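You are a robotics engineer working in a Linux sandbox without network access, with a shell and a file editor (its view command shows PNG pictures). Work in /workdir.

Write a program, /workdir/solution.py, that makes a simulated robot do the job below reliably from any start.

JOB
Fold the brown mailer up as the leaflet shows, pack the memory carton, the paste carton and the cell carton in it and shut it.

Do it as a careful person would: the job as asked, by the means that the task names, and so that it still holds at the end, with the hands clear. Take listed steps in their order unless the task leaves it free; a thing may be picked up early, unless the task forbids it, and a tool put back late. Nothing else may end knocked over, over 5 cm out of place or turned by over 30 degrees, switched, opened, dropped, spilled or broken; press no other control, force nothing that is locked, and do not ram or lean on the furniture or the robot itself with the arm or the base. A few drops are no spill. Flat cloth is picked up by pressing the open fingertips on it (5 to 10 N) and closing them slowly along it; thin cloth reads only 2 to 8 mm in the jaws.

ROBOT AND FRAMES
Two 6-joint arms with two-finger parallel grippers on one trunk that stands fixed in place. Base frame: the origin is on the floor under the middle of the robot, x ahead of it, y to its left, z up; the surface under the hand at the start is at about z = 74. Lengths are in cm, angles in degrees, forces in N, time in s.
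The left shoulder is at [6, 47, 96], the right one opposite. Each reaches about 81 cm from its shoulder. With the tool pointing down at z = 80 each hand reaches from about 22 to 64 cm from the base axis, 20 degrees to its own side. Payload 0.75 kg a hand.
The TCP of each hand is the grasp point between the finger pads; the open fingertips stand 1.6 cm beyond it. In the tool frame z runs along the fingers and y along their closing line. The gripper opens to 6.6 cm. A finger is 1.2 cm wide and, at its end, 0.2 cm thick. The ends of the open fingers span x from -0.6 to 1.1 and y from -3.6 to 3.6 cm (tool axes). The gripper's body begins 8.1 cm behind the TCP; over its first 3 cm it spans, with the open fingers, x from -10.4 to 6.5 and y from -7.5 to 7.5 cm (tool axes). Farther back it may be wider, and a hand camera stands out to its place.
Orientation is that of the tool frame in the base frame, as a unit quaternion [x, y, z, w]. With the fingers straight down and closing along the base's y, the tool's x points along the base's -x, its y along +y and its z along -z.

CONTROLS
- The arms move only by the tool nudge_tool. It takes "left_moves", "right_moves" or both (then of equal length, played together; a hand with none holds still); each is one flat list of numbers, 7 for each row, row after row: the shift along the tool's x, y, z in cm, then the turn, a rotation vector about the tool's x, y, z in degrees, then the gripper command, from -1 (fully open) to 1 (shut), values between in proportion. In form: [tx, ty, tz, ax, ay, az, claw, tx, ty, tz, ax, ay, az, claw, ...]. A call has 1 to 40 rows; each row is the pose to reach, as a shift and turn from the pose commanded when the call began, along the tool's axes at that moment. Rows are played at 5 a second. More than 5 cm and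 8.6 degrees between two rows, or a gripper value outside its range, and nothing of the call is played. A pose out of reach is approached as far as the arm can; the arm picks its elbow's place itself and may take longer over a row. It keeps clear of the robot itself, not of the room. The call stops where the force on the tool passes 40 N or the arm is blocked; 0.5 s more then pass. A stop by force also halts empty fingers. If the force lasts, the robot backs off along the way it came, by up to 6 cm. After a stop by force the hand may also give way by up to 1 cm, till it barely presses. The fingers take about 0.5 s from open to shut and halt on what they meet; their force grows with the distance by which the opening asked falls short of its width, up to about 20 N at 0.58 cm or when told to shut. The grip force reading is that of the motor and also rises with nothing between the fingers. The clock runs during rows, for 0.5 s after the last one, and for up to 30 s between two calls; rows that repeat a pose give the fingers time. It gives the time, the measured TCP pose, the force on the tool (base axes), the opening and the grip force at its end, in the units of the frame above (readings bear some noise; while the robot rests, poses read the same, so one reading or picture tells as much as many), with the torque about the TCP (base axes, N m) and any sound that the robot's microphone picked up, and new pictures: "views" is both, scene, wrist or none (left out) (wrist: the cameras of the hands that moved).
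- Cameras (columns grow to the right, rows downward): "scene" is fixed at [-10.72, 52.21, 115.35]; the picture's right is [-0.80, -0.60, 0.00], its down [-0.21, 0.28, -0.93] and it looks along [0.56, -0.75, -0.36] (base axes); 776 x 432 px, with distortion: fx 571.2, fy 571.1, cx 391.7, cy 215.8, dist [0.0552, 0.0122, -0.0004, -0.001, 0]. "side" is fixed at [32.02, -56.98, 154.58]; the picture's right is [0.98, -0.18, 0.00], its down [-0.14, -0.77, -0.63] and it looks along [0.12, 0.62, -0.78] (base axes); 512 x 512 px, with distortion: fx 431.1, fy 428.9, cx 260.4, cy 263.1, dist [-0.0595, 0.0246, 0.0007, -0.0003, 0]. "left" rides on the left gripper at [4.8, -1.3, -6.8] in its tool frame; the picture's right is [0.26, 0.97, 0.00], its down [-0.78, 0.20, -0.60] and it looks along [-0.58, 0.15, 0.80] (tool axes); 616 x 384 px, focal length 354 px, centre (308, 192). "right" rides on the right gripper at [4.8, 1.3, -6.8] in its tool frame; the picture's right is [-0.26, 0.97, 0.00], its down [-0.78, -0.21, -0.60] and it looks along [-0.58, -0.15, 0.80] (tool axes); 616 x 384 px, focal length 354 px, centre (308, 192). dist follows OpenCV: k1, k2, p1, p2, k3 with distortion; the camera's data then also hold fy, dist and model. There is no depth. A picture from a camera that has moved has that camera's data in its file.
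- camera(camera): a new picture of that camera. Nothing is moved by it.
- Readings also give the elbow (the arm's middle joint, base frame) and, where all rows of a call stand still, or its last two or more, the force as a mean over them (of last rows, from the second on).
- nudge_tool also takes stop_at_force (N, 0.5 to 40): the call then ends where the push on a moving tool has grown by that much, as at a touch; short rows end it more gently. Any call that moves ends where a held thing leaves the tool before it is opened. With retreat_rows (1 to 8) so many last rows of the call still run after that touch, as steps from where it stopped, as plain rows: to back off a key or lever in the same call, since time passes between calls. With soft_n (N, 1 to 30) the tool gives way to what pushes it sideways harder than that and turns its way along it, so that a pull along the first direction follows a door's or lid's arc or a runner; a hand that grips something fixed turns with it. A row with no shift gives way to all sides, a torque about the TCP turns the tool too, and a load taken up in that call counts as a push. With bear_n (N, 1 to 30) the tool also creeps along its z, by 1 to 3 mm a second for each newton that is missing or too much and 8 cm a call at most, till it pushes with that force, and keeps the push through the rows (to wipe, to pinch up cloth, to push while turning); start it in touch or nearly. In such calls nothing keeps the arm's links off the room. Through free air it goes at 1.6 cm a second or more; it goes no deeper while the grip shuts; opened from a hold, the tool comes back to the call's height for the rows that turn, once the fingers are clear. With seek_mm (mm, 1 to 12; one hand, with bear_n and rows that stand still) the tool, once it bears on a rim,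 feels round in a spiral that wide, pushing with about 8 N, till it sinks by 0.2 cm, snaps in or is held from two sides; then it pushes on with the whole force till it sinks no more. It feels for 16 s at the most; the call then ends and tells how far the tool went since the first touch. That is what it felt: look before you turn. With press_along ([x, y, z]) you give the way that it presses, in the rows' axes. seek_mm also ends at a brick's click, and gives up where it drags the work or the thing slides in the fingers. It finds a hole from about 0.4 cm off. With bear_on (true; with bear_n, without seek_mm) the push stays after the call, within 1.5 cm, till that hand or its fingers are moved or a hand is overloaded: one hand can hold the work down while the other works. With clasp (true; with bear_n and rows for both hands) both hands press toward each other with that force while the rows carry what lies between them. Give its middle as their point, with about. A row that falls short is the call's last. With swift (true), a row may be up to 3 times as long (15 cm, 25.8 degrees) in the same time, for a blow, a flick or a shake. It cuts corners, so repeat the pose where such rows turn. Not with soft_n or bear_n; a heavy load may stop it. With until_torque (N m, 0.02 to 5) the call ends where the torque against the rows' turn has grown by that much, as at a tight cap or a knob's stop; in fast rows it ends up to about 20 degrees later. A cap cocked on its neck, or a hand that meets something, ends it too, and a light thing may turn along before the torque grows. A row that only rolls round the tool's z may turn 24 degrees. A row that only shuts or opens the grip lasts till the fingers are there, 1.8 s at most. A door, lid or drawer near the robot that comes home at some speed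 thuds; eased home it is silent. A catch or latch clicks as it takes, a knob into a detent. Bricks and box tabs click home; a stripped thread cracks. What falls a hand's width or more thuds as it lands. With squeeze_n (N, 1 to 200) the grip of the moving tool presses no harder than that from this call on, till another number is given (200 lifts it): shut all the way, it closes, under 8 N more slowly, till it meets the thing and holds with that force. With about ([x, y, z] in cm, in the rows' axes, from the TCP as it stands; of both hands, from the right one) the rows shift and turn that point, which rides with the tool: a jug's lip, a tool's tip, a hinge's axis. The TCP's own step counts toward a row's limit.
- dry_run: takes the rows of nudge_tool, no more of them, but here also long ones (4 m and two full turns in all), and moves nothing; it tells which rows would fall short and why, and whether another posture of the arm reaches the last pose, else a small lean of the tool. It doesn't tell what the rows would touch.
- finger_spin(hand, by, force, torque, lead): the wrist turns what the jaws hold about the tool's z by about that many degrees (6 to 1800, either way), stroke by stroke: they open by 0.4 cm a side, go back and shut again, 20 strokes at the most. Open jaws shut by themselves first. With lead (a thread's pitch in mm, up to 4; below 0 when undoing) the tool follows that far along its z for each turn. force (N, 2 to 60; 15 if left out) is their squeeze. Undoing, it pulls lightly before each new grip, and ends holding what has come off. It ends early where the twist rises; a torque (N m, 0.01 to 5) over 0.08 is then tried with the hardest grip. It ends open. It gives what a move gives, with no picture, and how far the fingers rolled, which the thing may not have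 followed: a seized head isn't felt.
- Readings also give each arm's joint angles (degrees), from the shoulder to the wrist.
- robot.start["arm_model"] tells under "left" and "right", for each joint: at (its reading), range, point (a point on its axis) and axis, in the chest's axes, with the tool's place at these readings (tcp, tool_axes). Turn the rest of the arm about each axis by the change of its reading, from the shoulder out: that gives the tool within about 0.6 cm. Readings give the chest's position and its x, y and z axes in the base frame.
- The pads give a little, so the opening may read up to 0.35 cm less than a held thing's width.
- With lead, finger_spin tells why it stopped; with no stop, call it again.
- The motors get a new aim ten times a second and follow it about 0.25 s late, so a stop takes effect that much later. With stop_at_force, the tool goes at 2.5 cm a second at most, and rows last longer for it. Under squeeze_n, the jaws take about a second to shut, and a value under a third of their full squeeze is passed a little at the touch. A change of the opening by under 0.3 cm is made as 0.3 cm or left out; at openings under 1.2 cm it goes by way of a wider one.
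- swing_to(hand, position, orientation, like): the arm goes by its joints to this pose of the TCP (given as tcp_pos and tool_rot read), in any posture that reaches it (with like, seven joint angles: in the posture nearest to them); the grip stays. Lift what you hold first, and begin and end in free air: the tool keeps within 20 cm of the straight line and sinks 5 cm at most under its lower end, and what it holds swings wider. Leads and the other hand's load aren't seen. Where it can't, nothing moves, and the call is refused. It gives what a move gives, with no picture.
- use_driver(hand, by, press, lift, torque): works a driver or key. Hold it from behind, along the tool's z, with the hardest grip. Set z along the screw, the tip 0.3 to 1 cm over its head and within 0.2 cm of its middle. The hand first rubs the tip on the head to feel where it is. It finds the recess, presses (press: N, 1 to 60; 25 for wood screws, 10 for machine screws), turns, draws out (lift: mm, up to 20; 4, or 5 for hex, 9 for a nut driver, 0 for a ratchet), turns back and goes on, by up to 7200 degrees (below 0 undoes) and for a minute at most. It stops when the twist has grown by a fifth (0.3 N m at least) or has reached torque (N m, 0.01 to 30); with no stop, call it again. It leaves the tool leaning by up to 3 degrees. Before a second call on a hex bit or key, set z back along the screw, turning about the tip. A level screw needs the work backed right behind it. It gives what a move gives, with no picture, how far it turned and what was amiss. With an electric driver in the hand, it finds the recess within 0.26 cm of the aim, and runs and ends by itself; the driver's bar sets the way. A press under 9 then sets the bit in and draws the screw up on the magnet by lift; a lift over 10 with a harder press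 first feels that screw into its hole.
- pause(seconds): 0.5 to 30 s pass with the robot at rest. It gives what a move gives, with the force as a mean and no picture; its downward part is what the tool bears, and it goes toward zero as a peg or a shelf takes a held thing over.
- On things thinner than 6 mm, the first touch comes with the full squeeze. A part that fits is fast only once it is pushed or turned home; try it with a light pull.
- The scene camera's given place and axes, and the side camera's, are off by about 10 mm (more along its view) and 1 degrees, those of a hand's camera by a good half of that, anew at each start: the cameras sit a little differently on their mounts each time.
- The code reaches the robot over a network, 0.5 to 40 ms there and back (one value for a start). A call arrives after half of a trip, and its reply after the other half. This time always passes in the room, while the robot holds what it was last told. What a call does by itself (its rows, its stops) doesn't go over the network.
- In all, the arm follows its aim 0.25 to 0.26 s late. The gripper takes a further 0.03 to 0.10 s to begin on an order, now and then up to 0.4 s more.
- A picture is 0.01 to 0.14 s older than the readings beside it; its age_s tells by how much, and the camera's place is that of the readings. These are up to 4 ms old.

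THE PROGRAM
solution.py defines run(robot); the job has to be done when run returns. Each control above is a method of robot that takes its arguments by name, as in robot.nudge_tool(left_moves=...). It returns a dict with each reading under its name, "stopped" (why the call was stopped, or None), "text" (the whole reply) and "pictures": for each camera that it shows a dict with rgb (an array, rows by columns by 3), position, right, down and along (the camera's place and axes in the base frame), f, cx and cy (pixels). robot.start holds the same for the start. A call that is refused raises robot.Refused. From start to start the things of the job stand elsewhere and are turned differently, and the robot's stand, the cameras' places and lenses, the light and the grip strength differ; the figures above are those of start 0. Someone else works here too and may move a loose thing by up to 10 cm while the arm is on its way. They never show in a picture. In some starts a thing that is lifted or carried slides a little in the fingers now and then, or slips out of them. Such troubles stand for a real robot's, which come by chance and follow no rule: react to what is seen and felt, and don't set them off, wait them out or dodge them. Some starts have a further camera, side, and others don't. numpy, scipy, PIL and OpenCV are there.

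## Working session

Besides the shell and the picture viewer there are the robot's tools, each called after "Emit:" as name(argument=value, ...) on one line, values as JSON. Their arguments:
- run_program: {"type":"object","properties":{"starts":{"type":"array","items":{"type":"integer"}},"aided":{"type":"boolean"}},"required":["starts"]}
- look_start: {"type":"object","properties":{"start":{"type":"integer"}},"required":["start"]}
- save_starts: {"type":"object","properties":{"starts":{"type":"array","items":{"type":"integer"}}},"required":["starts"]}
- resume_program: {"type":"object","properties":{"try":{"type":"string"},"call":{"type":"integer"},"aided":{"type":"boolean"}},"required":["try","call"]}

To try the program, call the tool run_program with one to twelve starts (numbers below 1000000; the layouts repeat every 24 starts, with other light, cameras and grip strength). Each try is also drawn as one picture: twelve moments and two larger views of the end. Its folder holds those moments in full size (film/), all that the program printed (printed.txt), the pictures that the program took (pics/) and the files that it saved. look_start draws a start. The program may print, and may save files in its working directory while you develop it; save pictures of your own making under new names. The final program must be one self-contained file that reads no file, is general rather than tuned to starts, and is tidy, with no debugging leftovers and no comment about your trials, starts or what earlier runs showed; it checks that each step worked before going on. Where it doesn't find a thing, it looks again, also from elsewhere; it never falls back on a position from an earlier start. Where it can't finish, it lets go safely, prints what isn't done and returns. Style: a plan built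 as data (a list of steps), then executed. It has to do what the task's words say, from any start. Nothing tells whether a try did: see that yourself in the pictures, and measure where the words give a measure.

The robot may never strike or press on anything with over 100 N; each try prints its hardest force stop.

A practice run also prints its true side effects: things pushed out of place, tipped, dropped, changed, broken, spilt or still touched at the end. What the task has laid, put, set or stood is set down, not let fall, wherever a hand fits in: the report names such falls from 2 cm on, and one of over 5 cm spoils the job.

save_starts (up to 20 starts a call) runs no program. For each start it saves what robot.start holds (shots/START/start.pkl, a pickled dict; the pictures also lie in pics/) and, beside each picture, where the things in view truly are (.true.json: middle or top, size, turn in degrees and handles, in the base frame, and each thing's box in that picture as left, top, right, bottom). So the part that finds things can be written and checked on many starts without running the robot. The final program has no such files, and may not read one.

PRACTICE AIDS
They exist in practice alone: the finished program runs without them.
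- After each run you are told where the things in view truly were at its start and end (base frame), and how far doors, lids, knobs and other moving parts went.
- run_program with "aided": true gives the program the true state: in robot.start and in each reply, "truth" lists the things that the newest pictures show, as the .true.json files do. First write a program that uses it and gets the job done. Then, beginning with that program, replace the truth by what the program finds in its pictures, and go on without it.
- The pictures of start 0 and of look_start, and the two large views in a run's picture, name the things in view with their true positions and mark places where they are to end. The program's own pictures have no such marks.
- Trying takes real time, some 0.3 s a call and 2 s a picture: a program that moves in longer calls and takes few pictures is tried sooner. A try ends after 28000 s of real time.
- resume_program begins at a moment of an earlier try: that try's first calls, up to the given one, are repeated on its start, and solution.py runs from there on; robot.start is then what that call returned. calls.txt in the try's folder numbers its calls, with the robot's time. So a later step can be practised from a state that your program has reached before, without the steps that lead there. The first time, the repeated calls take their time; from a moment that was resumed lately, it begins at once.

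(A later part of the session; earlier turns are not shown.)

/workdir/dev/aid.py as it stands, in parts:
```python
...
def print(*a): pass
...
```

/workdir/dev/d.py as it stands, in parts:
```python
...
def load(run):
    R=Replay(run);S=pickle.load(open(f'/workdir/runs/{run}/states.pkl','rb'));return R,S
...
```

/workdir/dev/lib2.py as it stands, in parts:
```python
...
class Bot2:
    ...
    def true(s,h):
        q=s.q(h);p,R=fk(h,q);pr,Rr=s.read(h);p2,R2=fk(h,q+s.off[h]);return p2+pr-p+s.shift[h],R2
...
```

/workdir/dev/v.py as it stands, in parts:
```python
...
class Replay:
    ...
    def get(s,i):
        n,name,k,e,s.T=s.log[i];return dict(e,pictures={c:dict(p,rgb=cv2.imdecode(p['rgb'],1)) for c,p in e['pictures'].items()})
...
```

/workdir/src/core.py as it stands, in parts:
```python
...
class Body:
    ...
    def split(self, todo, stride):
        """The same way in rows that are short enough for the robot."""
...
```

```bash
cd /workdir; cat src/model.py src/sight.py
```

```text
# ---------------------------------------------------------------- the things
# The mailer's frame lies on the table under the middle of its floor: x points to the
# lid, y to the left. All outlines are those of the flat blank.

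CARD = 0.3
WALL_X, WALL_HEIGHT, LID_LENGTH = 5.15, 6.3, 9.94
SIDE_Y, EAR_Y, WING_Y = 8.82, 8.5, 7.71
TOP_Y, INNER_Y, EDGE_Y = 15.13, 15.82, 21.8


def mirrored(half):
    return half + [(x, -y) for x, y in half[::-1]]


class Face:
    """A flat convex piece of a thing, with points spread along its edges and over it."""

    def __init__(self, outline, thickness, spacing):
        corners = np.array(outline, float)
        sides = np.roll(corners, -1, 0) - corners
        lengths = np.linalg.norm(sides, axis=1)
        normals = sides[:, ::-1] * (1, -1) / lengths[:, None]
        self.normals = normals * np.sign(((corners - corners.mean(0)) * normals).sum(1))[:, None]
        self.limits = (corners * self.normals).sum(1)
        self.thickness = thickness
        self.corners = np.c_[corners, np.full(len(corners), thickness / 2)]
        self.rim, self.outward = np.array([
            ((*corner + side * along / length, thickness / 2), (*normal, 0))
            for corner, side, length, normal in zip(corners, sides, lengths, self.normals) if length > 0.9
            for along in np.linspace(0.3, length - 0.3, max(2, int(length / spacing)))]).swapaxes(0, 1)
        grid = corners.mean(0) + np.mgrid[-4:5, -4:5].reshape(2, -1).T * 4 * spacing
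        grid = grid[self.holds(grid, -0.2)]
        self.spread = np.c_[grid, np.full(len(grid), thickness / 2)]

    def holds(self, points, margin=0.0):
        return (points[:, :2] @ self.normals.T <= self.limits + margin).all(1)


class Thing:
    """Something made of faces. `place` is x, y, turn, lift, pitch and roll."""
    halo = np.zeros((0, 3))

    def __init__(self, name, place):
        self.name = name
        self.place = np.r_[place, np.zeros(6 - len(place))].astype(float)

    @property
    def origin(self):
        return vec(self.place[0], self.place[1], TABLE + self.place[3])

    @property
    def axes(self):
        return rot_z(self.place[2]) @ rot_y(self.place[4]) @ rot_x(self.place[5])

    def point(self, *own):
        return self.origin + self.axes @ own

    def at(self, *place):
        """A likeness of the thing at another place."""
        other = copy(self)
        Thing.__init__(other, self.name, place)
        return other

    def gather(self, kind):
        """The faces' corners, rim or spread points in the base frame."""
        return np.vstack([getattr(self.faces[name], kind) @ axes.T + shift
                          for name, (axes, shift) in self.frames().items()])

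    def pierce(self, eye, points):
        """For rays from the eye through the points: how far along them (1 at the
        point) the first face lies, and that face's normal."""
        first, normal = np.full(len(points), np.inf), np.zeros((len(points), 3))
        for name, (axes, shift) in self.frames().items():
            face, start, way = self.faces[name], (eye - shift) @ axes, (points - eye) @ axes
            far = (face.thickness / 2 - start[2]) / np.where(way[:, 2] == 0, 1e-9, way[:, 2])
            hit = (far > 0) & (far < first) & face.holds(start + way * far[:, None], 0.1)
            first[hit], normal[hit] = far[hit], axes[:, 2]
        return first, normal


def panels():
    """name: (parent, a point of the crease, the way out from it, outline)."""
    table = {
        "floor": (None, (0, 0), (1, 0), mirrored([(-5.15, 8.82), (5.15, 8.82)])),
        "front wall": ("floor", (-5.15, 0), (-1, 0), mirrored([(-11.37, 8.5), (-5.15, 8.5)])),
        "back wall": ("floor", (5.15, 0), (1, 0), mirrored([(5.15, 8.5), (11.45, 8.5)])),
        "lid": ("back wall", (11.45, 0), (1, 0), mirrored([(11.45, 7.71), (21.39, 7.71)])),
        "tuck": ("lid", (21.39, 0), (1, 0), mirrored([(21.39, 7.22), (25, 7.2), (26.42, 6.62), (27.02, 5.2)]))}
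    ear = [(5.5, 8.5), (5.5, 12.6), (5.75, 13.05), (9.6, 13.05), (11.1, 10.7), (11.2, 8.5)]
    for side, s in SIDES.items():
        for name, parent, y, outline in (
                ("front ear", "front wall", EAR_Y, [(-x, y) for x, y in ear]),
                ("back ear", "back wall", EAR_Y, ear),
                ("wing", "lid", WING_Y, [(11.75, 7.71), (11.8, 8.5), (12.3, 9.7), (13.7, 11.4), (16, 13),
                                         (19, 13), (20.72, 7.71)]),
                ("outer wall", "floor", SIDE_Y, [(-5.3, 8.82), (-5.3, 15.13), (5.3, 15.13), (5.3, 8.82)]),
                ("wall top", f"{side} outer wall", TOP_Y,
                 [(-4.95, 15.13), (-4.91, 15.82), (4.91, 15.82), (4.95, 15.13)]),
                ("inner wall", f"{side} wall top", INNER_Y,
                 [(-4.91, 15.82), (-4.6, 21.8), (4.6, 21.8), (4.91, 15.82)])):
            table[f"{side} {name}"] = (parent, (0, s * y), (0, s), [(x, s * y) for x, y in outline])
    return table


PANELS = panels()
CREASES = list(PANELS)[1:]


class Mailer(Thing):
    """Where the mailer lies, and how far each crease is folded (degrees)."""
    faces = {name: Face(panel[3], CARD, 0.7) for name, panel in PANELS.items()}

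    def __init__(self, place, folds=()):
        super().__init__("mailer", place)
        self.folds = {**dict.fromkeys(PANELS, 0.0), **dict(folds)}

    def at(self, *place):
        return Mailer(place, self.folds)

    def folded(self, folds):
        return Mailer(self.place, {**self.folds, **folds})

    def become(self, other):
        self.place[:] = other.place
        self.folds.update(other.folds)

    def frames(self):
        """For each panel, axes and shift that take points of the flat blank to where it has them."""
        frames = {"floor": (self.axes, self.origin)}
        for name, (parent, crease, out, _) in PANELS.items():
            if parent:
                axes, shift = frames[parent]
                hinge = vec(*crease, CARD / 2)
                fold = rot_x(out[1] * self.folds[name]) if out[1] else rot_y(-out[0] * self.folds[name])
                frames[name] = axes @ fold, shift + axes @ (hinge - fold @ hinge)
        return frames


# ---------------------------------------------------------------- the cartons

CARTONS = {"memory": vec(8.2, 4.2, 1.6), "paste": vec(9.0, 2.6, 1.8), "cell": vec(5.2, 3.6, 1.6)}


class Carton(Thing):
    """A small box; its frame lies under its middle, with x along its length."""

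    def __init__(self, name, place):
        super().__init__(name, place)
        self.shape(CARTONS[name])

    def shape(self, size):
        """Takes the length, width and height that it has as it lies."""
        self.size, self.faces, self.sides = size, {}, {}
        self.halo = np.array([(size / 2 + (2, 2, 0)) * (i, j, 1) for i, j in product((-1, 0, 1), repeat=2) if i or j])
        for k, sign in product(range(3), (1, -1)):
            axes = np.roll(np.eye(3), 2 - k, 1) * (1, sign, sign)
            a, b, depth = np.abs(self.size @ axes) / 2
            self.faces[k, sign] = Face(mirrored([(-a, b), (a, b)]), 0, 0.35)
            self.sides[k, sign] = axes, axes[:, 2] * depth + vec(0, 0, self.size[2] / 2)

    def frames(self):
        own, origin = self.axes, self.origin
        return {name: (own @ axes, origin + own @ shift) for name, (axes, shift) in self.sides.items()}


# ---------------------------------------------------------------- seeing

# How much a pixel is like a thing, from log(red / green) and log(green / blue):
# the least of some linear measures, about 0 on the table and 1 on the thing.
TINTS = {"mailer": ((2.2, 2.2, -0.3), (3.3, -3.3, 2.2)),
         "memory": ((-2.6, 0, -0.1), (0, 3.3, 0.2)),
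         "paste": ((0, -2.6, 0), (-3.3, 0, 0.2)),
         "cell": ((-2.6, 2.6, -0.7), (4, 0, 0.8))}

# In the tool's axes: a finger's edges (y from its pad) and the gripper's boxes.
FINGER_EDGES = np.array([((0.8, 0.26, 1.6), (1.59, 1.74, -2.09)),
                         ((-0.17, 0, 1.6), (-1.49, 0.36, -2.09)),
                         ((-0.17, 0, 1.6), (0.8, 0, 1.6))])
FINGER_HULL = np.array([*product((-0.3, 0.9), (-0.1, 0.4), (1.7,)), *product((-2.9, 2.5), (0, 3.2), (-5.5, -8))])
GRIPPER_BOXES = [np.array(list(product(*box))) for box in (
    ((-3.5, 3.5), (-8, 8), (-8, -11)), ((-4, 4), (-4, 4), (-8, -22)),
    ((3, 7), (-4, 4), (-6.5, -10.5)), ((-12, -3), (-3.5, 3.5), (-10, -15)))]
CUBE = np.array(list(product((-1, 1), repeat=3)))


class View:
    """One picture. `mount` turns (degrees) and shifts the camera in its own axes,
    from where the robot believes it to where it is."""

    def __init__(self, name, picture, body, mount):
        self.picture, self.mount, self.arm = picture, mount, body.arms.get(name)
        self.given = camera_pose(picture)
        self.focal = vec(picture["f"], picture.get("fy", picture["f"]))
        self.centre = vec(picture["cx"], picture["cy"])
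        self.bulge = picture.get("dist", (0, 0))[:2]
        if self.arm:
            tool = self.given[1] @ self.arm.lens[1].T
            self.read = self.arm.read = self.given[0] - tool @ self.arm.lens[0], tool
            self.width = self.arm.width
        self.pixels = cv2.GaussianBlur(picture["rgb"], (0, 0), 0.7)
        self.postures = [(arm, arm.read, arm.width) for arm in body.arms.values()]
        self.cover = self.robot_cover()

    def pose(self):
        eye, axes = self.given
        if self.arm:
            tcp, tool = self.arm.true_pose(self.read)
            carry = tool @ self.read[1].T
            eye, axes = tcp + carry @ (eye - self.read[0]), carry @ axes
        return eye + axes @ self.mount[3:], axes @ rot(self.mount[:3])

    def project(self, points, pose=None):
        eye, axes = pose or self.pose()
        local = (points - eye) @ axes
        flat = local[..., :2] / np.maximum(local[..., 2:], 0.5)
        square = np.minimum((flat ** 2).sum(-1, keepdims=True), 1.5)
        return flat * (1 + square * (self.bulge[0] + square * self.bulge[1])) * self.focal + self.centre

    def robot_cover(self):
        """For each pixel, how near the robot itself may be there."""
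        pose, hulls = self.pose(), []
        for arm, read, width in self.postures:
            tcp, axes = arm.true_pose(read)
            parts = [FINGER_HULL * (1, s, 1) + (0, s * width / 2, 0) for s in (1, -1)]
            parts = [tcp + part @ axes.T for part in parts + GRIPPER_BOXES * (arm is not self.arm)]
            if arm is not self.arm:
                joints = forward(arm.side, inverse(arm.side, *read), jacobian=True)[1]
                parts += [np.vstack([joints[k] + 4 * CUBE, joints[k + 1] + 4 * CUBE]) for k in (1, 2)]
            hulls += [(np.linalg.norm(part - pose[0], axis=1).min(), self.project(part, pose).clip(-2e4, 2e4))
                      for part in parts if ((part - pose[0]) @ pose[1][:, 2]).max() > 1]
        cover = np.full(self.pixels.shape[:2], np.inf, np.float32)
        for distance, corners in sorted(hulls, key=lambda hull: -hull[0]):
            cv2.fillConvexPoly(cover, cv2.convexHull(corners.astype(np.int32)), float(distance))
        return cv2.erode(cover, np.ones((7, 7)))

    def colours(self):
        """Logarithms of the brightness, of red / green and of green / blue."""
        red, green, blue = np.log(self.pixels.astype(np.float32) + 10).transpose(2, 0, 1)
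        return (red + green + blue) / 3, red - green, green - blue

    def layer(self, name, far=1000):
        """The likeness to a thing, or "light"; not a number where the robot is nearer than `far`."""
        light, a, b = self.colours()
        if name != "light":
            light = np.minimum(*(i * a + j * b + k for i, j, k in TINTS[name])).clip(-0.3, 1.5)
        return np.where(self.cover < far, np.nan, light)


def read_off(layer, pixels, order=1):
    return map_coordinates(layer, [pixels[..., 1], pixels[..., 0]], order=order, cval=np.nan)


def find_steps(layer, pixels, normals, reach, signed=True):
    """Looks along each normal, `reach` pixels either way, for the layer's best step
    down. Gives its place along the normal, and its height (nan where unseen)."""
    stride = np.maximum(reach / 12, 0.5)
    line = pixels[:, None] + normals[:, None] * (np.arange(-15, 16) * stride[:, None])[..., None]
    values = read_off(layer, line)
    steps, places = values[:, :-6] - values[:, 6:], np.arange(-12, 13)
    unseen = np.isnan(steps[:, 10:15]).any(1)
    steps = np.nan_to_num(steps if signed else np.abs(steps))
    best = np.argmax(steps * np.exp(-(places * stride[:, None] / reach[:, None]) ** 2), 1)
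    height = steps[np.arange(len(best)), best]
    weight = (steps - 0.6 * height[:, None]).clip(0) * (np.abs(places - places[best, None]) < 6)
    return (weight * places).sum(1) / (weight.sum(1) + 1e-9) * stride, np.where(unseen, np.nan, height)


class Sighting:
    """The edges of a thing in one view; `others` are things that may hide it."""
    doubt = 0.2

    def __init__(self, view, thing, others=()):
        self.view, self.thing, self.others = view, thing, others
        far = np.linalg.norm(thing.gather("corners") - view.pose()[0], axis=1).max() - 3
        self.tint, self.light = view.layer(thing.name, far), view.layer("light", far)
        self.depends = [thing.place, getattr(thing, "folds", None), view.mount]
        self.depends += [view.arm.offset, view.arm.shift] if view.arm else []

    def points(self):
        return self.thing.gather("rim")[self.chosen] + self.margin

    def predict(self):
        """Picks the rim points that are in sight, and the way across the edge at each."""
        thing, eye = self.thing, self.view.pose()[0]
        frames = thing.frames()
        points = thing.gather("rim")
        names = np.repeat(np.arange(len(frames)), [len(thing.faces[name].rim) for name in frames])
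        normal = np.array([axes[:, 2] for axes, _ in frames.values()])[names]
        outward = np.vstack([thing.faces[name].outward @ axes.T for name, (axes, _) in frames.items()])
        far = np.linalg.norm(points - eye, axis=1)
        across = np.cross(np.cross(normal, outward), points - eye)
        across *= (np.sign((across * outward).sum(1)) / (np.linalg.norm(across, axis=1) + 1e-9))[:, None]
        front = np.min([other.pierce(eye, points)[0] for other in (thing, *self.others)], 0)
        behind, its_normal = thing.pierce(eye, points + 0.45 * across)
        outer = np.isinf(behind)
        unlike = (np.abs((normal * its_normal).sum(1)) < 0.85) | ((behind - 1) * far > 2.5)
        chosen = ((front - 1) * far > -0.3) & (outer | unlike & isinstance(thing, Mailer))
        away = ((points - eye) * outward).sum(1) > 0
        lift = np.sign((normal * across).sum(1)) * away * CARD / 2 * isinstance(thing, Mailer)
        self.chosen, self.margin = chosen, (normal * lift[:, None])[chosen]
        self.across, self.outer, self.face = across[chosen], outer[chosen], names[chosen]

    def steps(self, reach):
        place, height = find_steps(self.tint, self.pixels, self.normals, reach)
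        inner, rise = find_steps(self.light, self.pixels, self.normals, reach, signed=False)
        return np.where(self.outer, place, inner), np.where(self.outer, height / 0.3, rise / 0.12)

    def match(self, reach):
        """Finds each edge within `reach` cm of where it is expected. Points that
        crowd together in the picture share their weight."""
        self.predict()
        points, pose = self.points(), self.view.pose()
        self.pixels = self.view.project(points, pose)
        slope = (self.view.project(points + 0.05 * self.across, pose) - self.pixels) / 0.05
        self.scale = np.linalg.norm(slope, axis=1).clip(0.1)
        self.normals = slope / self.scale[:, None]
        self.place, self.strength = self.steps(np.maximum(reach * self.scale, 2.5))
        self.strength[(points - pose[0]) @ pose[1][:, 2] < 3] = np.nan
        self.found = self.strength > 1
        self.target = (self.pixels * self.normals).sum(1) + self.place
        self.weight = 1 / np.exp(-cdist(self.pixels, self.pixels, "sqeuclidean") / 16).sum(1)
        self.noise = np.hypot(1.2, self.doubt * self.scale) * np.where(self.outer, 1, 2)
        self.slack = np.maximum(0.6, reach * self.scale / self.noise / 3)[self.found]

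    def misses(self):
        miss = (self.view.project(self.points()) * self.normals).sum(1) - self.target
        return (miss / self.noise)[self.found]

    def votes(self):
        """For each edge point in sight, from 1 where the picture has it to -1 where not."""
        self.match(2 * self.doubt)
        near = np.exp(-(self.place / np.hypot(2, 1.5 * self.doubt * self.scale)) ** 2)
        return np.nan_to_num(self.strength.clip(0, 2) * near - 1) * self.weight


class FingerSighting(Sighting):
    """A hand's own fingers in its camera: they tell how the camera sits."""
    doubt = 0.0

    def __init__(self, view):
        self.view, self.depends = view, [view.mount]
        self.light = -view.colours()[0]
        rim, way = [], []
        for s, (a, b) in product((1, -1), FINGER_EDGES):
            along = np.linspace(0.1, 0.9, int(2 + 4 * np.linalg.norm(b - a)))[:, None]
            rim.append((a + (b - a) * along + (0, view.width / 2, 0)) * (1, s, 1))
            way.append(np.tile((b - a) * (1, s, 1), (len(along), 1)))
        self.rim, self.way = np.vstack(rim), np.vstack(way)
        self.middle = np.sign(self.rim * (0, 1, 0)) * (view.width / 2 + 0.3) + (0.25, 0, -0.5)
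        self.outer = np.ones(len(self.rim), bool)

    def points(self):
        tcp, axes = self.view.arm.true_pose(self.view.read)
        return tcp + self.rim @ axes.T

    def predict(self):
        axes = self.view.arm.true_pose(self.view.read)[1]
        across = np.cross(self.way @ axes.T, self.points() - self.view.pose()[0])
        sign = np.sign((across * ((self.rim - self.middle) @ axes.T)).sum(1))
        self.across = across * (sign / np.linalg.norm(across, axis=1))[:, None]

    def steps(self, reach):
        place, height = find_steps(self.light, self.pixels, self.normals, reach)
        return place, height / 0.2


def unknown(values, spreads, keys=None, expected=None):
    """Names entries of an array or dict as open to fitting, within about `spreads`."""
    keys = range(len(spreads)) if keys is None else keys
    return [(values, key, values[key] if expected is None else expected, spread)
            for key, spread in zip(keys, spreads)]


def adjust(sightings, unknowns, reaches):
    """Changes the unknowns, in place, till the edges lie where the pictures have
    them. Gives how uncertain each one remains."""
    firm = np.array([spread for *_, spread in unknowns], float) ** -2
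    for reach in reaches:
        for sighting in sightings:
            sighting.match(reach)
        for _ in range(2):
            curvature = np.diag(firm)
            slope = firm * [values[key] - expected for values, key, expected, _ in unknowns]
            for sighting in sightings:
                misses = sighting.misses()
                rates = np.zeros((len(unknowns), len(misses)))
                for rate, (values, key, *_) in zip(rates, unknowns):
                    if len(misses) and any(values is used for used in sighting.depends):
                        values[key] += 0.01
                        rate[:] = (sighting.misses() - misses) / 0.01
                        values[key] -= 0.01
                weighted = rates * sighting.weight[sighting.found] * 0.36 / (sighting.slack ** 2 + misses ** 2)
                curvature += weighted @ rates.T
                slope += weighted @ misses
            for (values, key, *_), change in zip(unknowns, np.linalg.solve(curvature, slope)):
                values[key] -= change
    return np.sqrt(np.diag(np.linalg.inv(curvature)))


def agreement(sightings):
    return sum(sighting.votes().sum() for sighting in sightings)


def share(sightings):
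    """Which part of the outline that should be in sight is there in the pictures."""
    votes = np.concatenate([sighting.votes()[sighting.outer & np.isfinite(sighting.strength)]
                            for sighting in sightings])
    return (np.sum(votes > 0) + 2) / (len(votes) + 6)


def adjust_from(starts, sightings, unknowns, reaches):
    """Adjusts from each of several starts, given as changes of the first unknowns,
    and keeps what agrees best with the pictures."""
    def put(numbers):
        for (values, key, *_), number in zip(unknowns, numbers):
            values[key] = number

    first, results = vec(*(values[key] for values, key, *_ in unknowns)), []
    for start in starts:
        put(first + np.pad(start, (0, len(first) - len(start))))
        adjust(sightings, unknowns, reaches)
        results.append((agreement(sightings), [values[key] for values, key, *_ in unknowns]))
    put(max(results)[1])


def search(thing, views, xs, ys, turns):
    """Puts the thing at the place, among those given, where the pictures show most
    of its colour on it and least around it. Gives that place's score."""
    grid = np.stack(np.meshgrid(xs, ys, thing.origin[2], indexing="ij"), -1)
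    inside = (thing.gather("spread") - thing.origin) @ rot_z(thing.place[2])
    scores = np.zeros((len(turns), len(xs), len(ys)))
    for view in views:
        tint, pose = (view.layer(thing.name) / 0.8).clip(0, 1), view.pose()
        for score, turn in zip(scores, turns):
            on, off = (np.nan_to_num(read_off(tint, view.project(grid + points @ rot_z(turn).T, pose), 0) - even)
                       .sum(2) / max(len(points), 1) for points, even in ((inside, 0.5), (thing.halo, 0)))
            score += (on - off + cv2.dilate(on - off, np.ones((3, 3)))) / 2
    turn, i, j = np.unravel_index(scores.argmax(), scores.shape)
    thing.place[:] = xs[i], ys[j], turns[turn], 0, 0, 0
    return scores
```

```bash
cd /workdir; cat dev/x.sh dev/aid.py dev/inject.py dev/ed.py dev/sim.py dev/k.py dev/lq.sh; cat /tmp/cfg.py
```

```text
#!/bin/bash
# x.sh [job.py ...]: solution = src/* (+ recorder + jobs)
cd /workdir; cat src/{core,model,sight,bench,layout,fold,pack,plan}.py > solution.py
if [ -n "$1" ]; then cat dev/rec.py "$@" >> solution.py; fi

# ---- dev: logging, truth override, resume
import builtins
AID=globals().get('AID',False);RESUME=globals().get('RESUME');UPTO=globals().get('UPTO');FROM=globals().get('FROM')
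STATES={};TRACKS=[];LOGF=open('log.txt','w')
def log(*a): builtins.print(*a,file=LOGF,flush=True)
def short(n): return ''.join(w[0] for w in n.split()).upper().replace('LW','Lw').replace('RW','Rw') if 'wing' in n else ''.join(w[0] for w in n.split()).upper()
def tname(n): return n.replace('lid wing','wing').replace('tuck flap','tuck')
def tplace(t,m=0): return vec(*t['centre'][:2],wrap(t['yaw']+90*m))
def state(B):
    return pickle.loads(pickle.dumps(dict(mounts=B.mounts,place=B.mailer.place,folds=B.folds,cartons={n:c.place for n,c in B.cartons.items()},
        table=None if B.table is None else np.packbits([B.table,B.tables]),flat=B.flat_place,blanks=[b.place for b in B.blanks],locked=B.locked,laid=B.laid,clicks=B.body.clicks,
        holder=B.holder and (B.holder[0].side,B.holder[1].__name__),T=B.body.robot.T,
        arms={h:dict(offset=a.offset,shift=a.shift,drift=a.drift,lens=a.lens,command=a.command,read=a.read,width=a.width,force=a.force,goal=dict(a.goal.__dict__)) for h,a in B.body.arms.items()})))
def restore(B,s,folders=None):
    B.mounts=s['mounts'];B.mailer.place[:]=s['place'];B.folds.update(s['folds']);B.flat_place=s['flat'];B.blanks=[Mailer(p) for p in s['blanks']];B.locked=s['locked']
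    for n,p in s['cartons'].items(): B.cartons[n].place[:]=p
    B.laid=s.get('laid') or {n for n in CARTONS if in_box(B,n)}
    if s['table'] is not None: B.table,B.tables=np.unpackbits(s['table'])[:2*CELLS[...,0].size].reshape(2,*CELLS.shape[:2])>0
    for h,d in s['arms'].items(): B.body[h].__dict__.update(d,goal=Hand(**d['goal']))
    B.holder=s['holder'] and (Folder(B,s['holder'][0]),getattr(Folder,s['holder'][1]))
Worker.__eq__=lambda a,b:a.side==b.side
def fresh(R,k):
    F={}
    for e in R.log[-k:]:
        for t in e[3].get('truth',[]): F[tname(t['name'].replace('brown mailer ',''))]=t
    return F
_track=Bench.track;SAID={}
def track(B,views):
    outcomes=B.outcomes;R=B.body.robot;s=state(B);t0=time.process_time();err=None;creases=list(outcomes[0])
    try: _track(B,views)
    except Failed as e: err=e
    F=fresh(R,len(views));TRACKS.append(dict(n=R.n,k=len(views),creases=creases,outcomes=outcomes,state=s,F=F,place=B.mailer.place.copy(),folds=dict(B.folds)))
    o=f'  #{R.n} t{B.body.reply["time_s"]:.0f} cpu{time.process_time()-t0:.1f}'
    if 'brown mailer' in F:
        m=F['brown mailer'];p=tplace(m,1);d=B.mailer.place[:3]-p;d[2]=wrap(d[2]);o+=f" M{p.round(1).tolist()} e{d.round(1).tolist()}"+(f" tilt{m['tilt']}" if m['tilt'] else '')
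    for n in CREASES:
        if n in F:
            v=F[n]['now'];d=B.folds[n]-v
            if abs(SAID.get(n,0)-v)>2.5 or abs(d)>5 or n in creases: o+=f' {short(n)}={v:.0f}'+(f'({d:+.0f})' if abs(d)>3 else '');SAID[n]=v
            if AID: B.folds[n]=v
        elif n in creases: o+=f' {short(n)}=?({B.folds[n]:.0f})'
    log(o.replace(', ',','),err or '')
    if err and not AID: raise err
Bench.track=track
_fit=Bench.fit_carton
def fit_carton(B,name,views,*a,**k):
    R=B.body.robot;s=state(B);ok=_fit(B,name,views,*a,**k);t=R.T.get(name+' carton');c=B.cartons[name];o=f'  #{R.n} {name}{"" if c.size[1]>c.size[2] else "/side"} {ok:.2f} {c.place.round(1).tolist()}'
    TRACKS.append(dict(n=R.n,k=len(views),carton=name,state=s,F=fresh(R,len(views)),place=c.place.copy(),a=a,kw=k))
    if t:
        d=np.r_[c.point(0,0,c.size[2]/2)-t['centre'],(c.place[2]-t['yaw']+90)%180-90];o+=f" e{d.round(1).tolist()} tilt{t['tilt']}"
    log(o.replace(', ',','));return ok
Bench.fit_carton=fit_carton
_note=Body.note
def note(b,r):
    _note(b,r);x=[l for l in r['text'].split('\n') if 'hear' in l]
    if x or r['stopped']: log(f'  #{b.robot.n}',*x,str(r['stopped'] or '')[:110])
Body.note=note
_achieve=achieve
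def achieve(B,step):
    if not hasattr(step,'raw'):
        step.raw=step.act
        def act():
            R=B.body.robot;STATES[R.n]=dict(state(B),top=B.top);log(f'#{R.n} {step.what}')
            try: step.raw()
            except Failed as e: log(f'  #{R.n} FAILED {e}');raise
        step.act=act
    return _achieve(B,step)
def print(*a): pass
def run(robot):
    R=Rec(robot);first=0
    if RESUME:
        old=pickle.load(open(f'/workdir/runs/{RESUME[0]}/states.pkl','rb'));s=old['states'][RESUME[1]];R.n=RESUME[1];R.T=s['T'];first=s['top']
        R.start=dict(robot.start,pictures=old['pictures'])
        for h in SIDES:
            a=s['arms'][h];R.start.update({h+'_tcp_pos':a['read'][0],h+'_tool_rot':Rotation.from_matrix(a['read'][1]).as_quat(),h+'_grip_width':a['width'],h+'_wrist_force':a['force']})
        R.start.setdefault('time_s',0)
    B=Bench(R);end='END'
    if RESUME: restore(B,s)
    try:
        if 'job' in globals(): B.top=first;job(B)
        else:
            for B.top,step in enumerate(make_plan(B)):
                if B.top<first: continue
                if step.what==UPTO: STATES[R.n]=dict(state(B),top=B.top);break
                if not achieve(B,step): recover(B);end='NOT DONE '+step.what;break
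    except Exception:
        import traceback;end=traceback.format_exc()[-600:]
    finally:
        log(f'#{R.n}',end);builtins.print(end);R.save()
        pickle.dump(dict(states=STATES,tracks=TRACKS,pictures={c:dict(p,rgb=None) for c,p in R.start['pictures'].items()}),open('states.pkl','wb'))

# ---- dev: practice troubles, keyed on the run folder (after aid.py)
import inspect as _i
START=int(re.search(r'start(\d+)',os.getcwd())[1]) if 'start' in os.getcwd() else -1
if START in NOSIDE:
    _init=Bench.__init__
    def init(B,robot): _init(B,robot);B.mounts.pop('side',None)
    Bench.__init__=init
if START in SLIP:
    _send=Body.send;LEFT=list(SLIP[START])
    def send(b,plan,opt):
        st=_i.stack(0);names=[f.function for f in st];what=next((f.frame.f_locals['name'] for f in st if f.function in('pack','carry')),None)
        if b.carrying and LEFT and what==LEFT[0][0] and LEFT[0][1] in names and LEFT[0][2] in names+[None] and (LEFT[0][2] or not {'travel','pick'}&set(names)):
            part=LEFT.pop(0)[3];h=next(iter(plan[0]));_send(b,plan[:max(1,int(len(plan)*part))],opt);c=1-2*min(b[h].width+.8,6.6)/6.6
            b.robot.nudge_tool(**{h+'_moves':[0]*6+[c]});b.note(b.robot.nudge_tool(**{h+'_moves':[0]*6+[1]}));log(f'  #{b.robot.n} INJECTED SLIP')
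            for a in b.arms.values(): a.restart(a.goal.shut)
            raise Stopped('stopped in row 2: the held thing left the tool')
        _send(b,plan,opt)
    Body.send=send
def sub(f,a,b,n=1):
    f='/workdir/'+(f if '/' in f else f'src/{f}.py');s=open(f).read();assert s.count(a)==n,(f,a[:60],s.count(a));open(f,'w').write(s.replace(a,b))
def cut(f,a,z,b):
    "replace from a up to (not including) z"
    f='/workdir/'+(f if '/' in f else f'src/{f}.py');s=open(f).read();assert s.count(a)==1,(f,a[:60],s.count(a));i=s.index(a);j=s.index(z,i+1) if z else len(s);open(f,'w').write(s[:i]+b+s[j:])
# kinematic dry run of the whole plan: python3 dev/sim.py [-v] starts...
exec(open('/workdir/dev/v.py').read())
_c=open('/workdir/dev/clear.py').read();exec(_c[:_c.index('def pdist')])
from scipy.spatial import cKDTree
import inspect as _i,io,contextlib
D=pickle.load(open('/tmp/D.pkl','rb'));VERB='-v' in sys.argv;D.update({f'r{k}':(*v,0) for k,v in pickle.load(open('/tmp/SV.pkl','rb')).items()})
def where(): return '/'.join(f.function for f in _i.stack(0)[::-1] if f.filename in('fold','pack','plan') and f.function not in('achieve','move','<lambda>','act','hold','swing','press'))
def one(s):
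    B,V,T=D[s];B.holder=None;B.body.carrying=False;B.locked=set();B.barred=set();B.laid=set();B.outcomes=[{}];B.table,B.tables=bare_tables(V,B.mailer,B.cartons.values());B.flat_place=flat_place(B)
    B.blanks=B.blanks[:1] or [B.mailer.at(*B.mailer.place[:3])];out=[];st=dict(rows=0,calls=0,looks=0);seen=set()
    def warn(*a):
        k=(where(),a[0],a[1] if isinstance(a[1],str) else 0)
        if k not in seen: seen.add(k);out.append(f'[{k[0]} '+' '.join(map(str,a))+']')
    def send(b,plan,opt):
        st['rows']+=len(plan)+2.5;st['calls']+=1;free=any(f.function=='swing' for f in _i.stack(0))
        pts=np.vstack([B.mailer.gather('rim'),B.mailer.gather('spread')]);pts=pts[pts[:,2]>74.6]
        names=np.array([n for n in B.mailer.frames()])
        for row in plan[::-2]:
            H={h:row[h][2] if h in row else b[h].goal for h in SIDES}
            if VERB:
                G={h:gparts(h,H[h]) for h in H};d=cKDTree(np.vstack(list(G['left'].values()))).query(np.vstack(list(G['right'].values())),distance_upper_bound=4)[0].min()
                if d<2.3: warn('ARMS',round(d,1))
            for h in row:
                e=b[h].ease([H[h]])
                if e<0: warn('ease',h,round(e,2))
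                if VERB and free and len(pts):
                    d=cKDTree(pts).query(np.vstack(list(G[h].values())))[0].min()
                    if d<.8: warn('near',h,round(d,1))
                if 'Packer' not in where() and not any(k in where() for k in('pack','carry','slide')):
                    c=clearance([H[h]],np.vstack([c.gather('rim') for n,c in B.cartons.items() if not in_box(B,n)]+[np.zeros((1,3))]))
                    if c<.7: warn('carton',h,round(c,1))
        for h,(t,a,g) in plan[-1].items(): b[h].command=b[h].read=(t,a);b[h].goal=g;b[h].width=g.width
        if 'roll_side' in where(): b.clicks+=1
    Body.send=send;Body.wait=lambda b,t:st.update(rows=st['rows']+5*t)
    Bench.view=lambda b,n:st.update(looks=st['looks']+1);Bench.track=lambda b,v:(b.folds.update(b.outcomes[0]),b.__dict__.update(outcomes=[{}]));Bench.look_at_carton=Bench.look_at_load=lambda b,n,h:b.view(h)
    Bench.calibrate=lambda b,*a:b.blanks.append(0) or True
    def logged(name):
        f=ORIG[name]
        def g(w,n,*a):
            if not VERB or 1: out.append(f"{w.side[0]}{name}:{n[0]}{a[0]}"+(f'>{a[1].round().astype(int).tolist()}' if len(a)>1 else ''))
            return f(w,n,*a)
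        setattr(Packer,name,g)
    for n in ORIG: logged(n)
    t0=time.time();B.stand_by(*SIDES);o=io.StringIO()
    with contextlib.redirect_stdout(o):
        for step in make_plan(B):
            if not achieve(B,step): out.append('FAILED '+step.what);break
    out=list(dict.fromkeys(out))
    return f"{s} {B.flat_place[:2]} {st['rows']/5:.0f}s {st['calls']}c {st['looks']}p cpu{time.time()-t0:.0f} "+' '.join(out).replace(', ',',')+' '+' | '.join(dict.fromkeys(o.getvalue().splitlines()))
ORIG={n:getattr(Packer,n) for n in('carry','slide','pack')}
from multiprocessing import Pool
S=[a if a[0]=='r' else int(a) for a in sys.argv[1:] if a!='-v'] or [k for k in D if isinstance(k,str)]+[s for s in range(24) if s not in(0,3,7,9,20,22,1,5,10,11,13,15,21)]
with Pool(min(len(S),os.cpu_count())) as P:
    for r in P.imap(one,S): print(r,flush=True)
# kinematic what-if helper
exec(open('/workdir/dev/te.py').read().split("def ev(")[0])
_c=open('/workdir/dev/clear.py').read();exec(_c[:_c.index('def draw')])
def fresh_bench(folds={},place=WORK):
    B=Bench(Rb(shot(20)[0]));B.mailer.place[:3]=place;B.folds.update(folds);return B
BOX={'front wall':90,'back wall':90,**{f'{s} {p}':90 for s in SIDES for p in('front ear','back ear','outer wall','wall top','inner wall')}}
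def fake_view(B,side,hand):
    A=B.body[side];A.read=(hand.tcp,hand.axes);A.width=hand.width;eye,ax=hand.tcp+hand.axes@A.lens[0],hand.axes@A.lens[1];p=B.body.robot.start['pictures'][side]
    return View(side,dict(p,position=eye,right=ax[:,0],down=ax[:,1],along=ax[:,2]),B.body,np.zeros(6))
#!/bin/bash
# lq.sh glob [from to]: very compact log (only retries, failures, large errors)
/workdir/dev/lg.sh "$@" | sed -E 's/ [LR](WT|IW)=[0-9]+(\([+-][0-9]+\))?//g; s/ #[0-9]+ [a-z]+\/side [0-9.]+ \[[^]]*\] e\[[^]]*\]//g; s/ [LR][BF]E=-[0-9]+\([+-][0-9]+\)//g; s/ e\[-?0\.[0-5],-?0\.[0-5],(-?[01]\.[0-9]|-?0\.[0-5],-?[01]\.[0-9])\]//g; s/( #[0-9]+)+( #[0-9]+)/\2/g; s/ #[0-9]+$//' | grep -vE '^#[0-9]+ (let go of M|hold M|measure up):$'
NOSIDE={122,128,134,141,132}
SLIP={124:[('paste','carry','travel',.6)],126:[('memory','pack',None,.1)],132:[('paste','pack',None,.1)],136:[('cell','pack',None,.9)]}
```

```bash
cd /workdir; python3 - <<'E'
import json,glob,collections
S=collections.defaultdict(set)
for f in glob.glob('shots/*/pics/*.true.json'):
    d=json.load(open(f))
    for t in (d if isinstance(d,list) else d.get('things',[])):
        if 'mailer' in t['name'] or 'carton' in t['name']: continue
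        S[t['name']].add((f.split('/')[1],tuple(t.get('size',())),tuple(round(x) for x in t.get('centre',t.get('top',())))))
for n,v in S.items(): print(n,len(v),sorted(v)[:4])
E
cat dev/lag.py; cat dev/rec.py; cat dev/v.py
```

```text
exec(open('/workdir/dev/v.py').read())
def calls(run):
    R=Replay(run);e=R.log[0][3];rd=lambda e,h:(vec(*e[h+'_tcp_pos']),Rotation.from_quat(e[h+'_tool_rot']).as_matrix())
    cmd={h:rd(e,h) for h in SIDES};dr={h:np.zeros(6) for h in SIDES};out=[]
    for n,name,k,e,T in R.log[1:]:
        if name!='nudge_tool': continue
        for h in SIDES:
            if h+'_moves' not in k: continue
            rows=np.reshape(k[h+'_moves'],(-1,7));o,F=cmd[h];last=inverse(h,o,F);still=0
            for r in rows:
                p=(o+F@r[:3],F@rot(r[3:6]));q=inverse(h,*p);dr[h]=np.clip(dr[h]+wrap(q-last)/.1,-1,1);still=still+1 if np.abs(q-last).max()<.01 else 0;last=q
            cmd[h]=p
            out.append(dict(n=n,h=h,q=q,err=wrap(inverse(h,*rd(e,h))-q),dr=dr[h].copy(),still=still,tcp=p[0],axes=p[1],read=rd(e,h),stop=e['stopped'],F=e[h+'_wrist_force'],rows=len(rows)))
        if e['stopped']: cmd={h:rd(e,h) for h in SIDES}
    return out
if __name__=='__main__':
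    D={d.split('/')[-1]:calls(d.split('/')[-1]) for d in sorted(glob.glob('/workdir/runs/06[79]_*'))};pickle.dump(D,open('/tmp/LAG.pkl','wb'))
    for run,C in D.items():
        o=run[-3:]
        for h in SIDES:
            c=[x for x in C if x['h']==h and x['tcp'][2]>86 and x['still']>=2 and not x['stop']];E=np.array([x['err'] for x in c]);d=np.array([x['dr'] for x in c])
            o+=' | '+' '.join(f"{np.median(E[d[:,j]>.9,j]):5.2f}/{np.median(E[d[:,j]<-.9,j]):5.2f}" for j in(0,1,2,3,4))
        print(o)

# ---- dev recorder
import pickle,time,sys,os
np.set_printoptions(precision=2,suppress=True,linewidth=200)
class Rec:
    def __init__(s,robot):
        s.robot=robot;s.Refused=robot.Refused;s.start=robot.start;s.log=[];s.T={};s.n=0;s.keep('start',{},robot.start)
    def keep(s,name,k,r):
        for t in r.get('truth',[]): s.T[t['name'].replace('brown mailer ','')]=t
        e={a:b for a,b in r.items() if a not in('pictures','arm_model')}
        e['pictures']={c:dict(p,rgb=cv2.imencode('.png',p['rgb'])[1]) for c,p in r.get('pictures',{}).items()}
        s.log.append((s.n,name,k,e,dict(s.T)));s.last=r
    def __getattr__(s,name):
        if name.startswith('__'): raise AttributeError(name)
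        def call(**k):
            r=getattr(s.robot,name)(**k);s.n+=1;s.keep(name,k,r);return r
        return call
    def save(s): pickle.dump(s.log,open('rec.pkl','wb'))
# offline vision harness
import pickle,json,glob,sys,time,os
for f in('core','model','sight','bench','layout','fold','pack','plan'):
    if os.path.exists(f'/workdir/src/{f}.py'): exec(compile(open(f'/workdir/src/{f}.py').read(),f,'exec'))
np.set_printoptions(precision=2,suppress=True,linewidth=200)
class Rb:
    def __init__(s,d): s.start=d
def shot(s):
    d=pickle.load(open(f'/workdir/shots/{s}/start.pkl','rb'));T={}
    for f in glob.glob(f'/workdir/shots/{s}/pics/*.true.json'):
        for t in json.load(open(f))['things']: T[t['name']]=t
    return d,T
class Replay:
    "gives back the recorded replies in order"
    class Refused(Exception): pass
    def __init__(s,run): s.log=pickle.load(open(glob.glob(f'/workdir/runs/{run}/rec.pkl')[0],'rb'));s.i=0;s.start=s.get(0)
    def get(s,i):
        n,name,k,e,s.T=s.log[i];return dict(e,pictures={c:dict(p,rgb=cv2.imdecode(p['rgb'],1)) for c,p in e['pictures'].items()})
    def __getattr__(s,name):
        if name.startswith('__'): raise AttributeError(name)
        def call(**k):
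            s.i+=1;assert s.log[s.i][1]==name,(s.i,name,s.log[s.i][1]);return s.get(s.i)
        return call
def true_place(T,n='brown mailer'): t=T[n];return vec(*t['centre'][:2],t['yaw']+90*(n=='brown mailer'))
def overlay(*S,scale=1):
    v=S[0].view;im=v.picture['rgb'][:,:,::-1].copy();k=np.isnan(S[0].light);im[k]=im[k]*.7+(40,0,40)
    im=cv2.resize(im,None,fx=scale,fy=scale,interpolation=cv2.INTER_CUBIC if scale>1 else cv2.INTER_AREA)
    for s in S:
        vt=s.votes()
        for p,k,o,st in zip(s.pixels,vt,s.outer,s.strength):
            if np.abs(p).max()<3000: cv2.circle(im,tuple(((p+.5)*scale).astype(int)),1 if scale<=1 else 2,(255,0,0) if np.isnan(st) else ((0,255,0) if o else (0,255,255)) if k>0 else (0,0,255),-1)
    return im
def tile(ims,n,out='/tmp/m.png'):
    H=max(i.shape[0] for i in ims);W=max(i.shape[1] for i in ims);ims=[cv2.copyMakeBorder(i,0,H-i.shape[0],0,W-i.shape[1],0) for i in ims]
    while len(ims)%n: ims.append(np.zeros_like(ims[0]))
    cv2.imwrite(out,np.vstack([np.hstack(ims[i:i+n]) for i in range(0,len(ims),n)]))
```

```bash
cd /workdir; ls shots | head -60 | tr '\n' ' '; ls shots/14 shots/14/pics; python3 - <<'E'
import pickle,glob,collections
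S=collections.defaultdict(set)
for f in glob.glob('runs/069*/rec.pkl'):
    L=pickle.load(open(f,'rb'));T=L[-1][4]
    for n,t in T.items():
        if 'carton' in n or 'now' in t or 'mailer' in n: continue
        S[n].add((f.split('/')[1][-3:],tuple(t.get('size',())),tuple(round(x) for x in t.get('centre',t.get('top',())))))
for n,v in S.items(): print(n,len(v),sorted(v)[:3])
E
```

```text
0 1 10 11 12 13 14 15 16 17 18 19 2 20 21 22 23 3 4 5 6 7 8 9 shots/14:
pics
start.pkl

shots/14/pics:
000_left.json
000_left.png
000_left.true.json
000_right.json
000_right.png
000_right.true.json
000_scene.json
000_scene.png
000_scene.true.json
000_side.json
000_side.png
000_side.true.json
inside 12 [('121', (13.2, 7.6), (41, -10, 74)), ('122', (13.2, 7.6), (25, -11, 75)), ('124', (13.2, 7.6), (42, -10, 74))]
washing basket 11 [('121', (23.0, 23.0, 3.5), (45, -64, 76)), ('122', (23.0, 23.0, 3.5), (40, -64, 76)), ('126', (23.0, 23.0, 3.5), (40, -54, 76))]
screen cloth 11 [('121', (), (49, -66, 76)), ('122', (), (44, -66, 76)), ('126', (), (44, -57, 76))]
leaflet 8 [('122', (42.0, 19.3, 26.5), (82, -6, 87)), ('124', (42.0, 19.3, 26.5), (88, -9, 87)), ('126', (42.0, 19.3, 26.5), (81, 7, 87))]
cloth tray 8 [('121', (19.0, 18.0, 2.5), (68, -67, 75)), ('122', (19.0, 18.0, 2.5), (64, -67, 75)), ('124', (19.0, 18.0, 2.5), (64, -67, 75))]
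```

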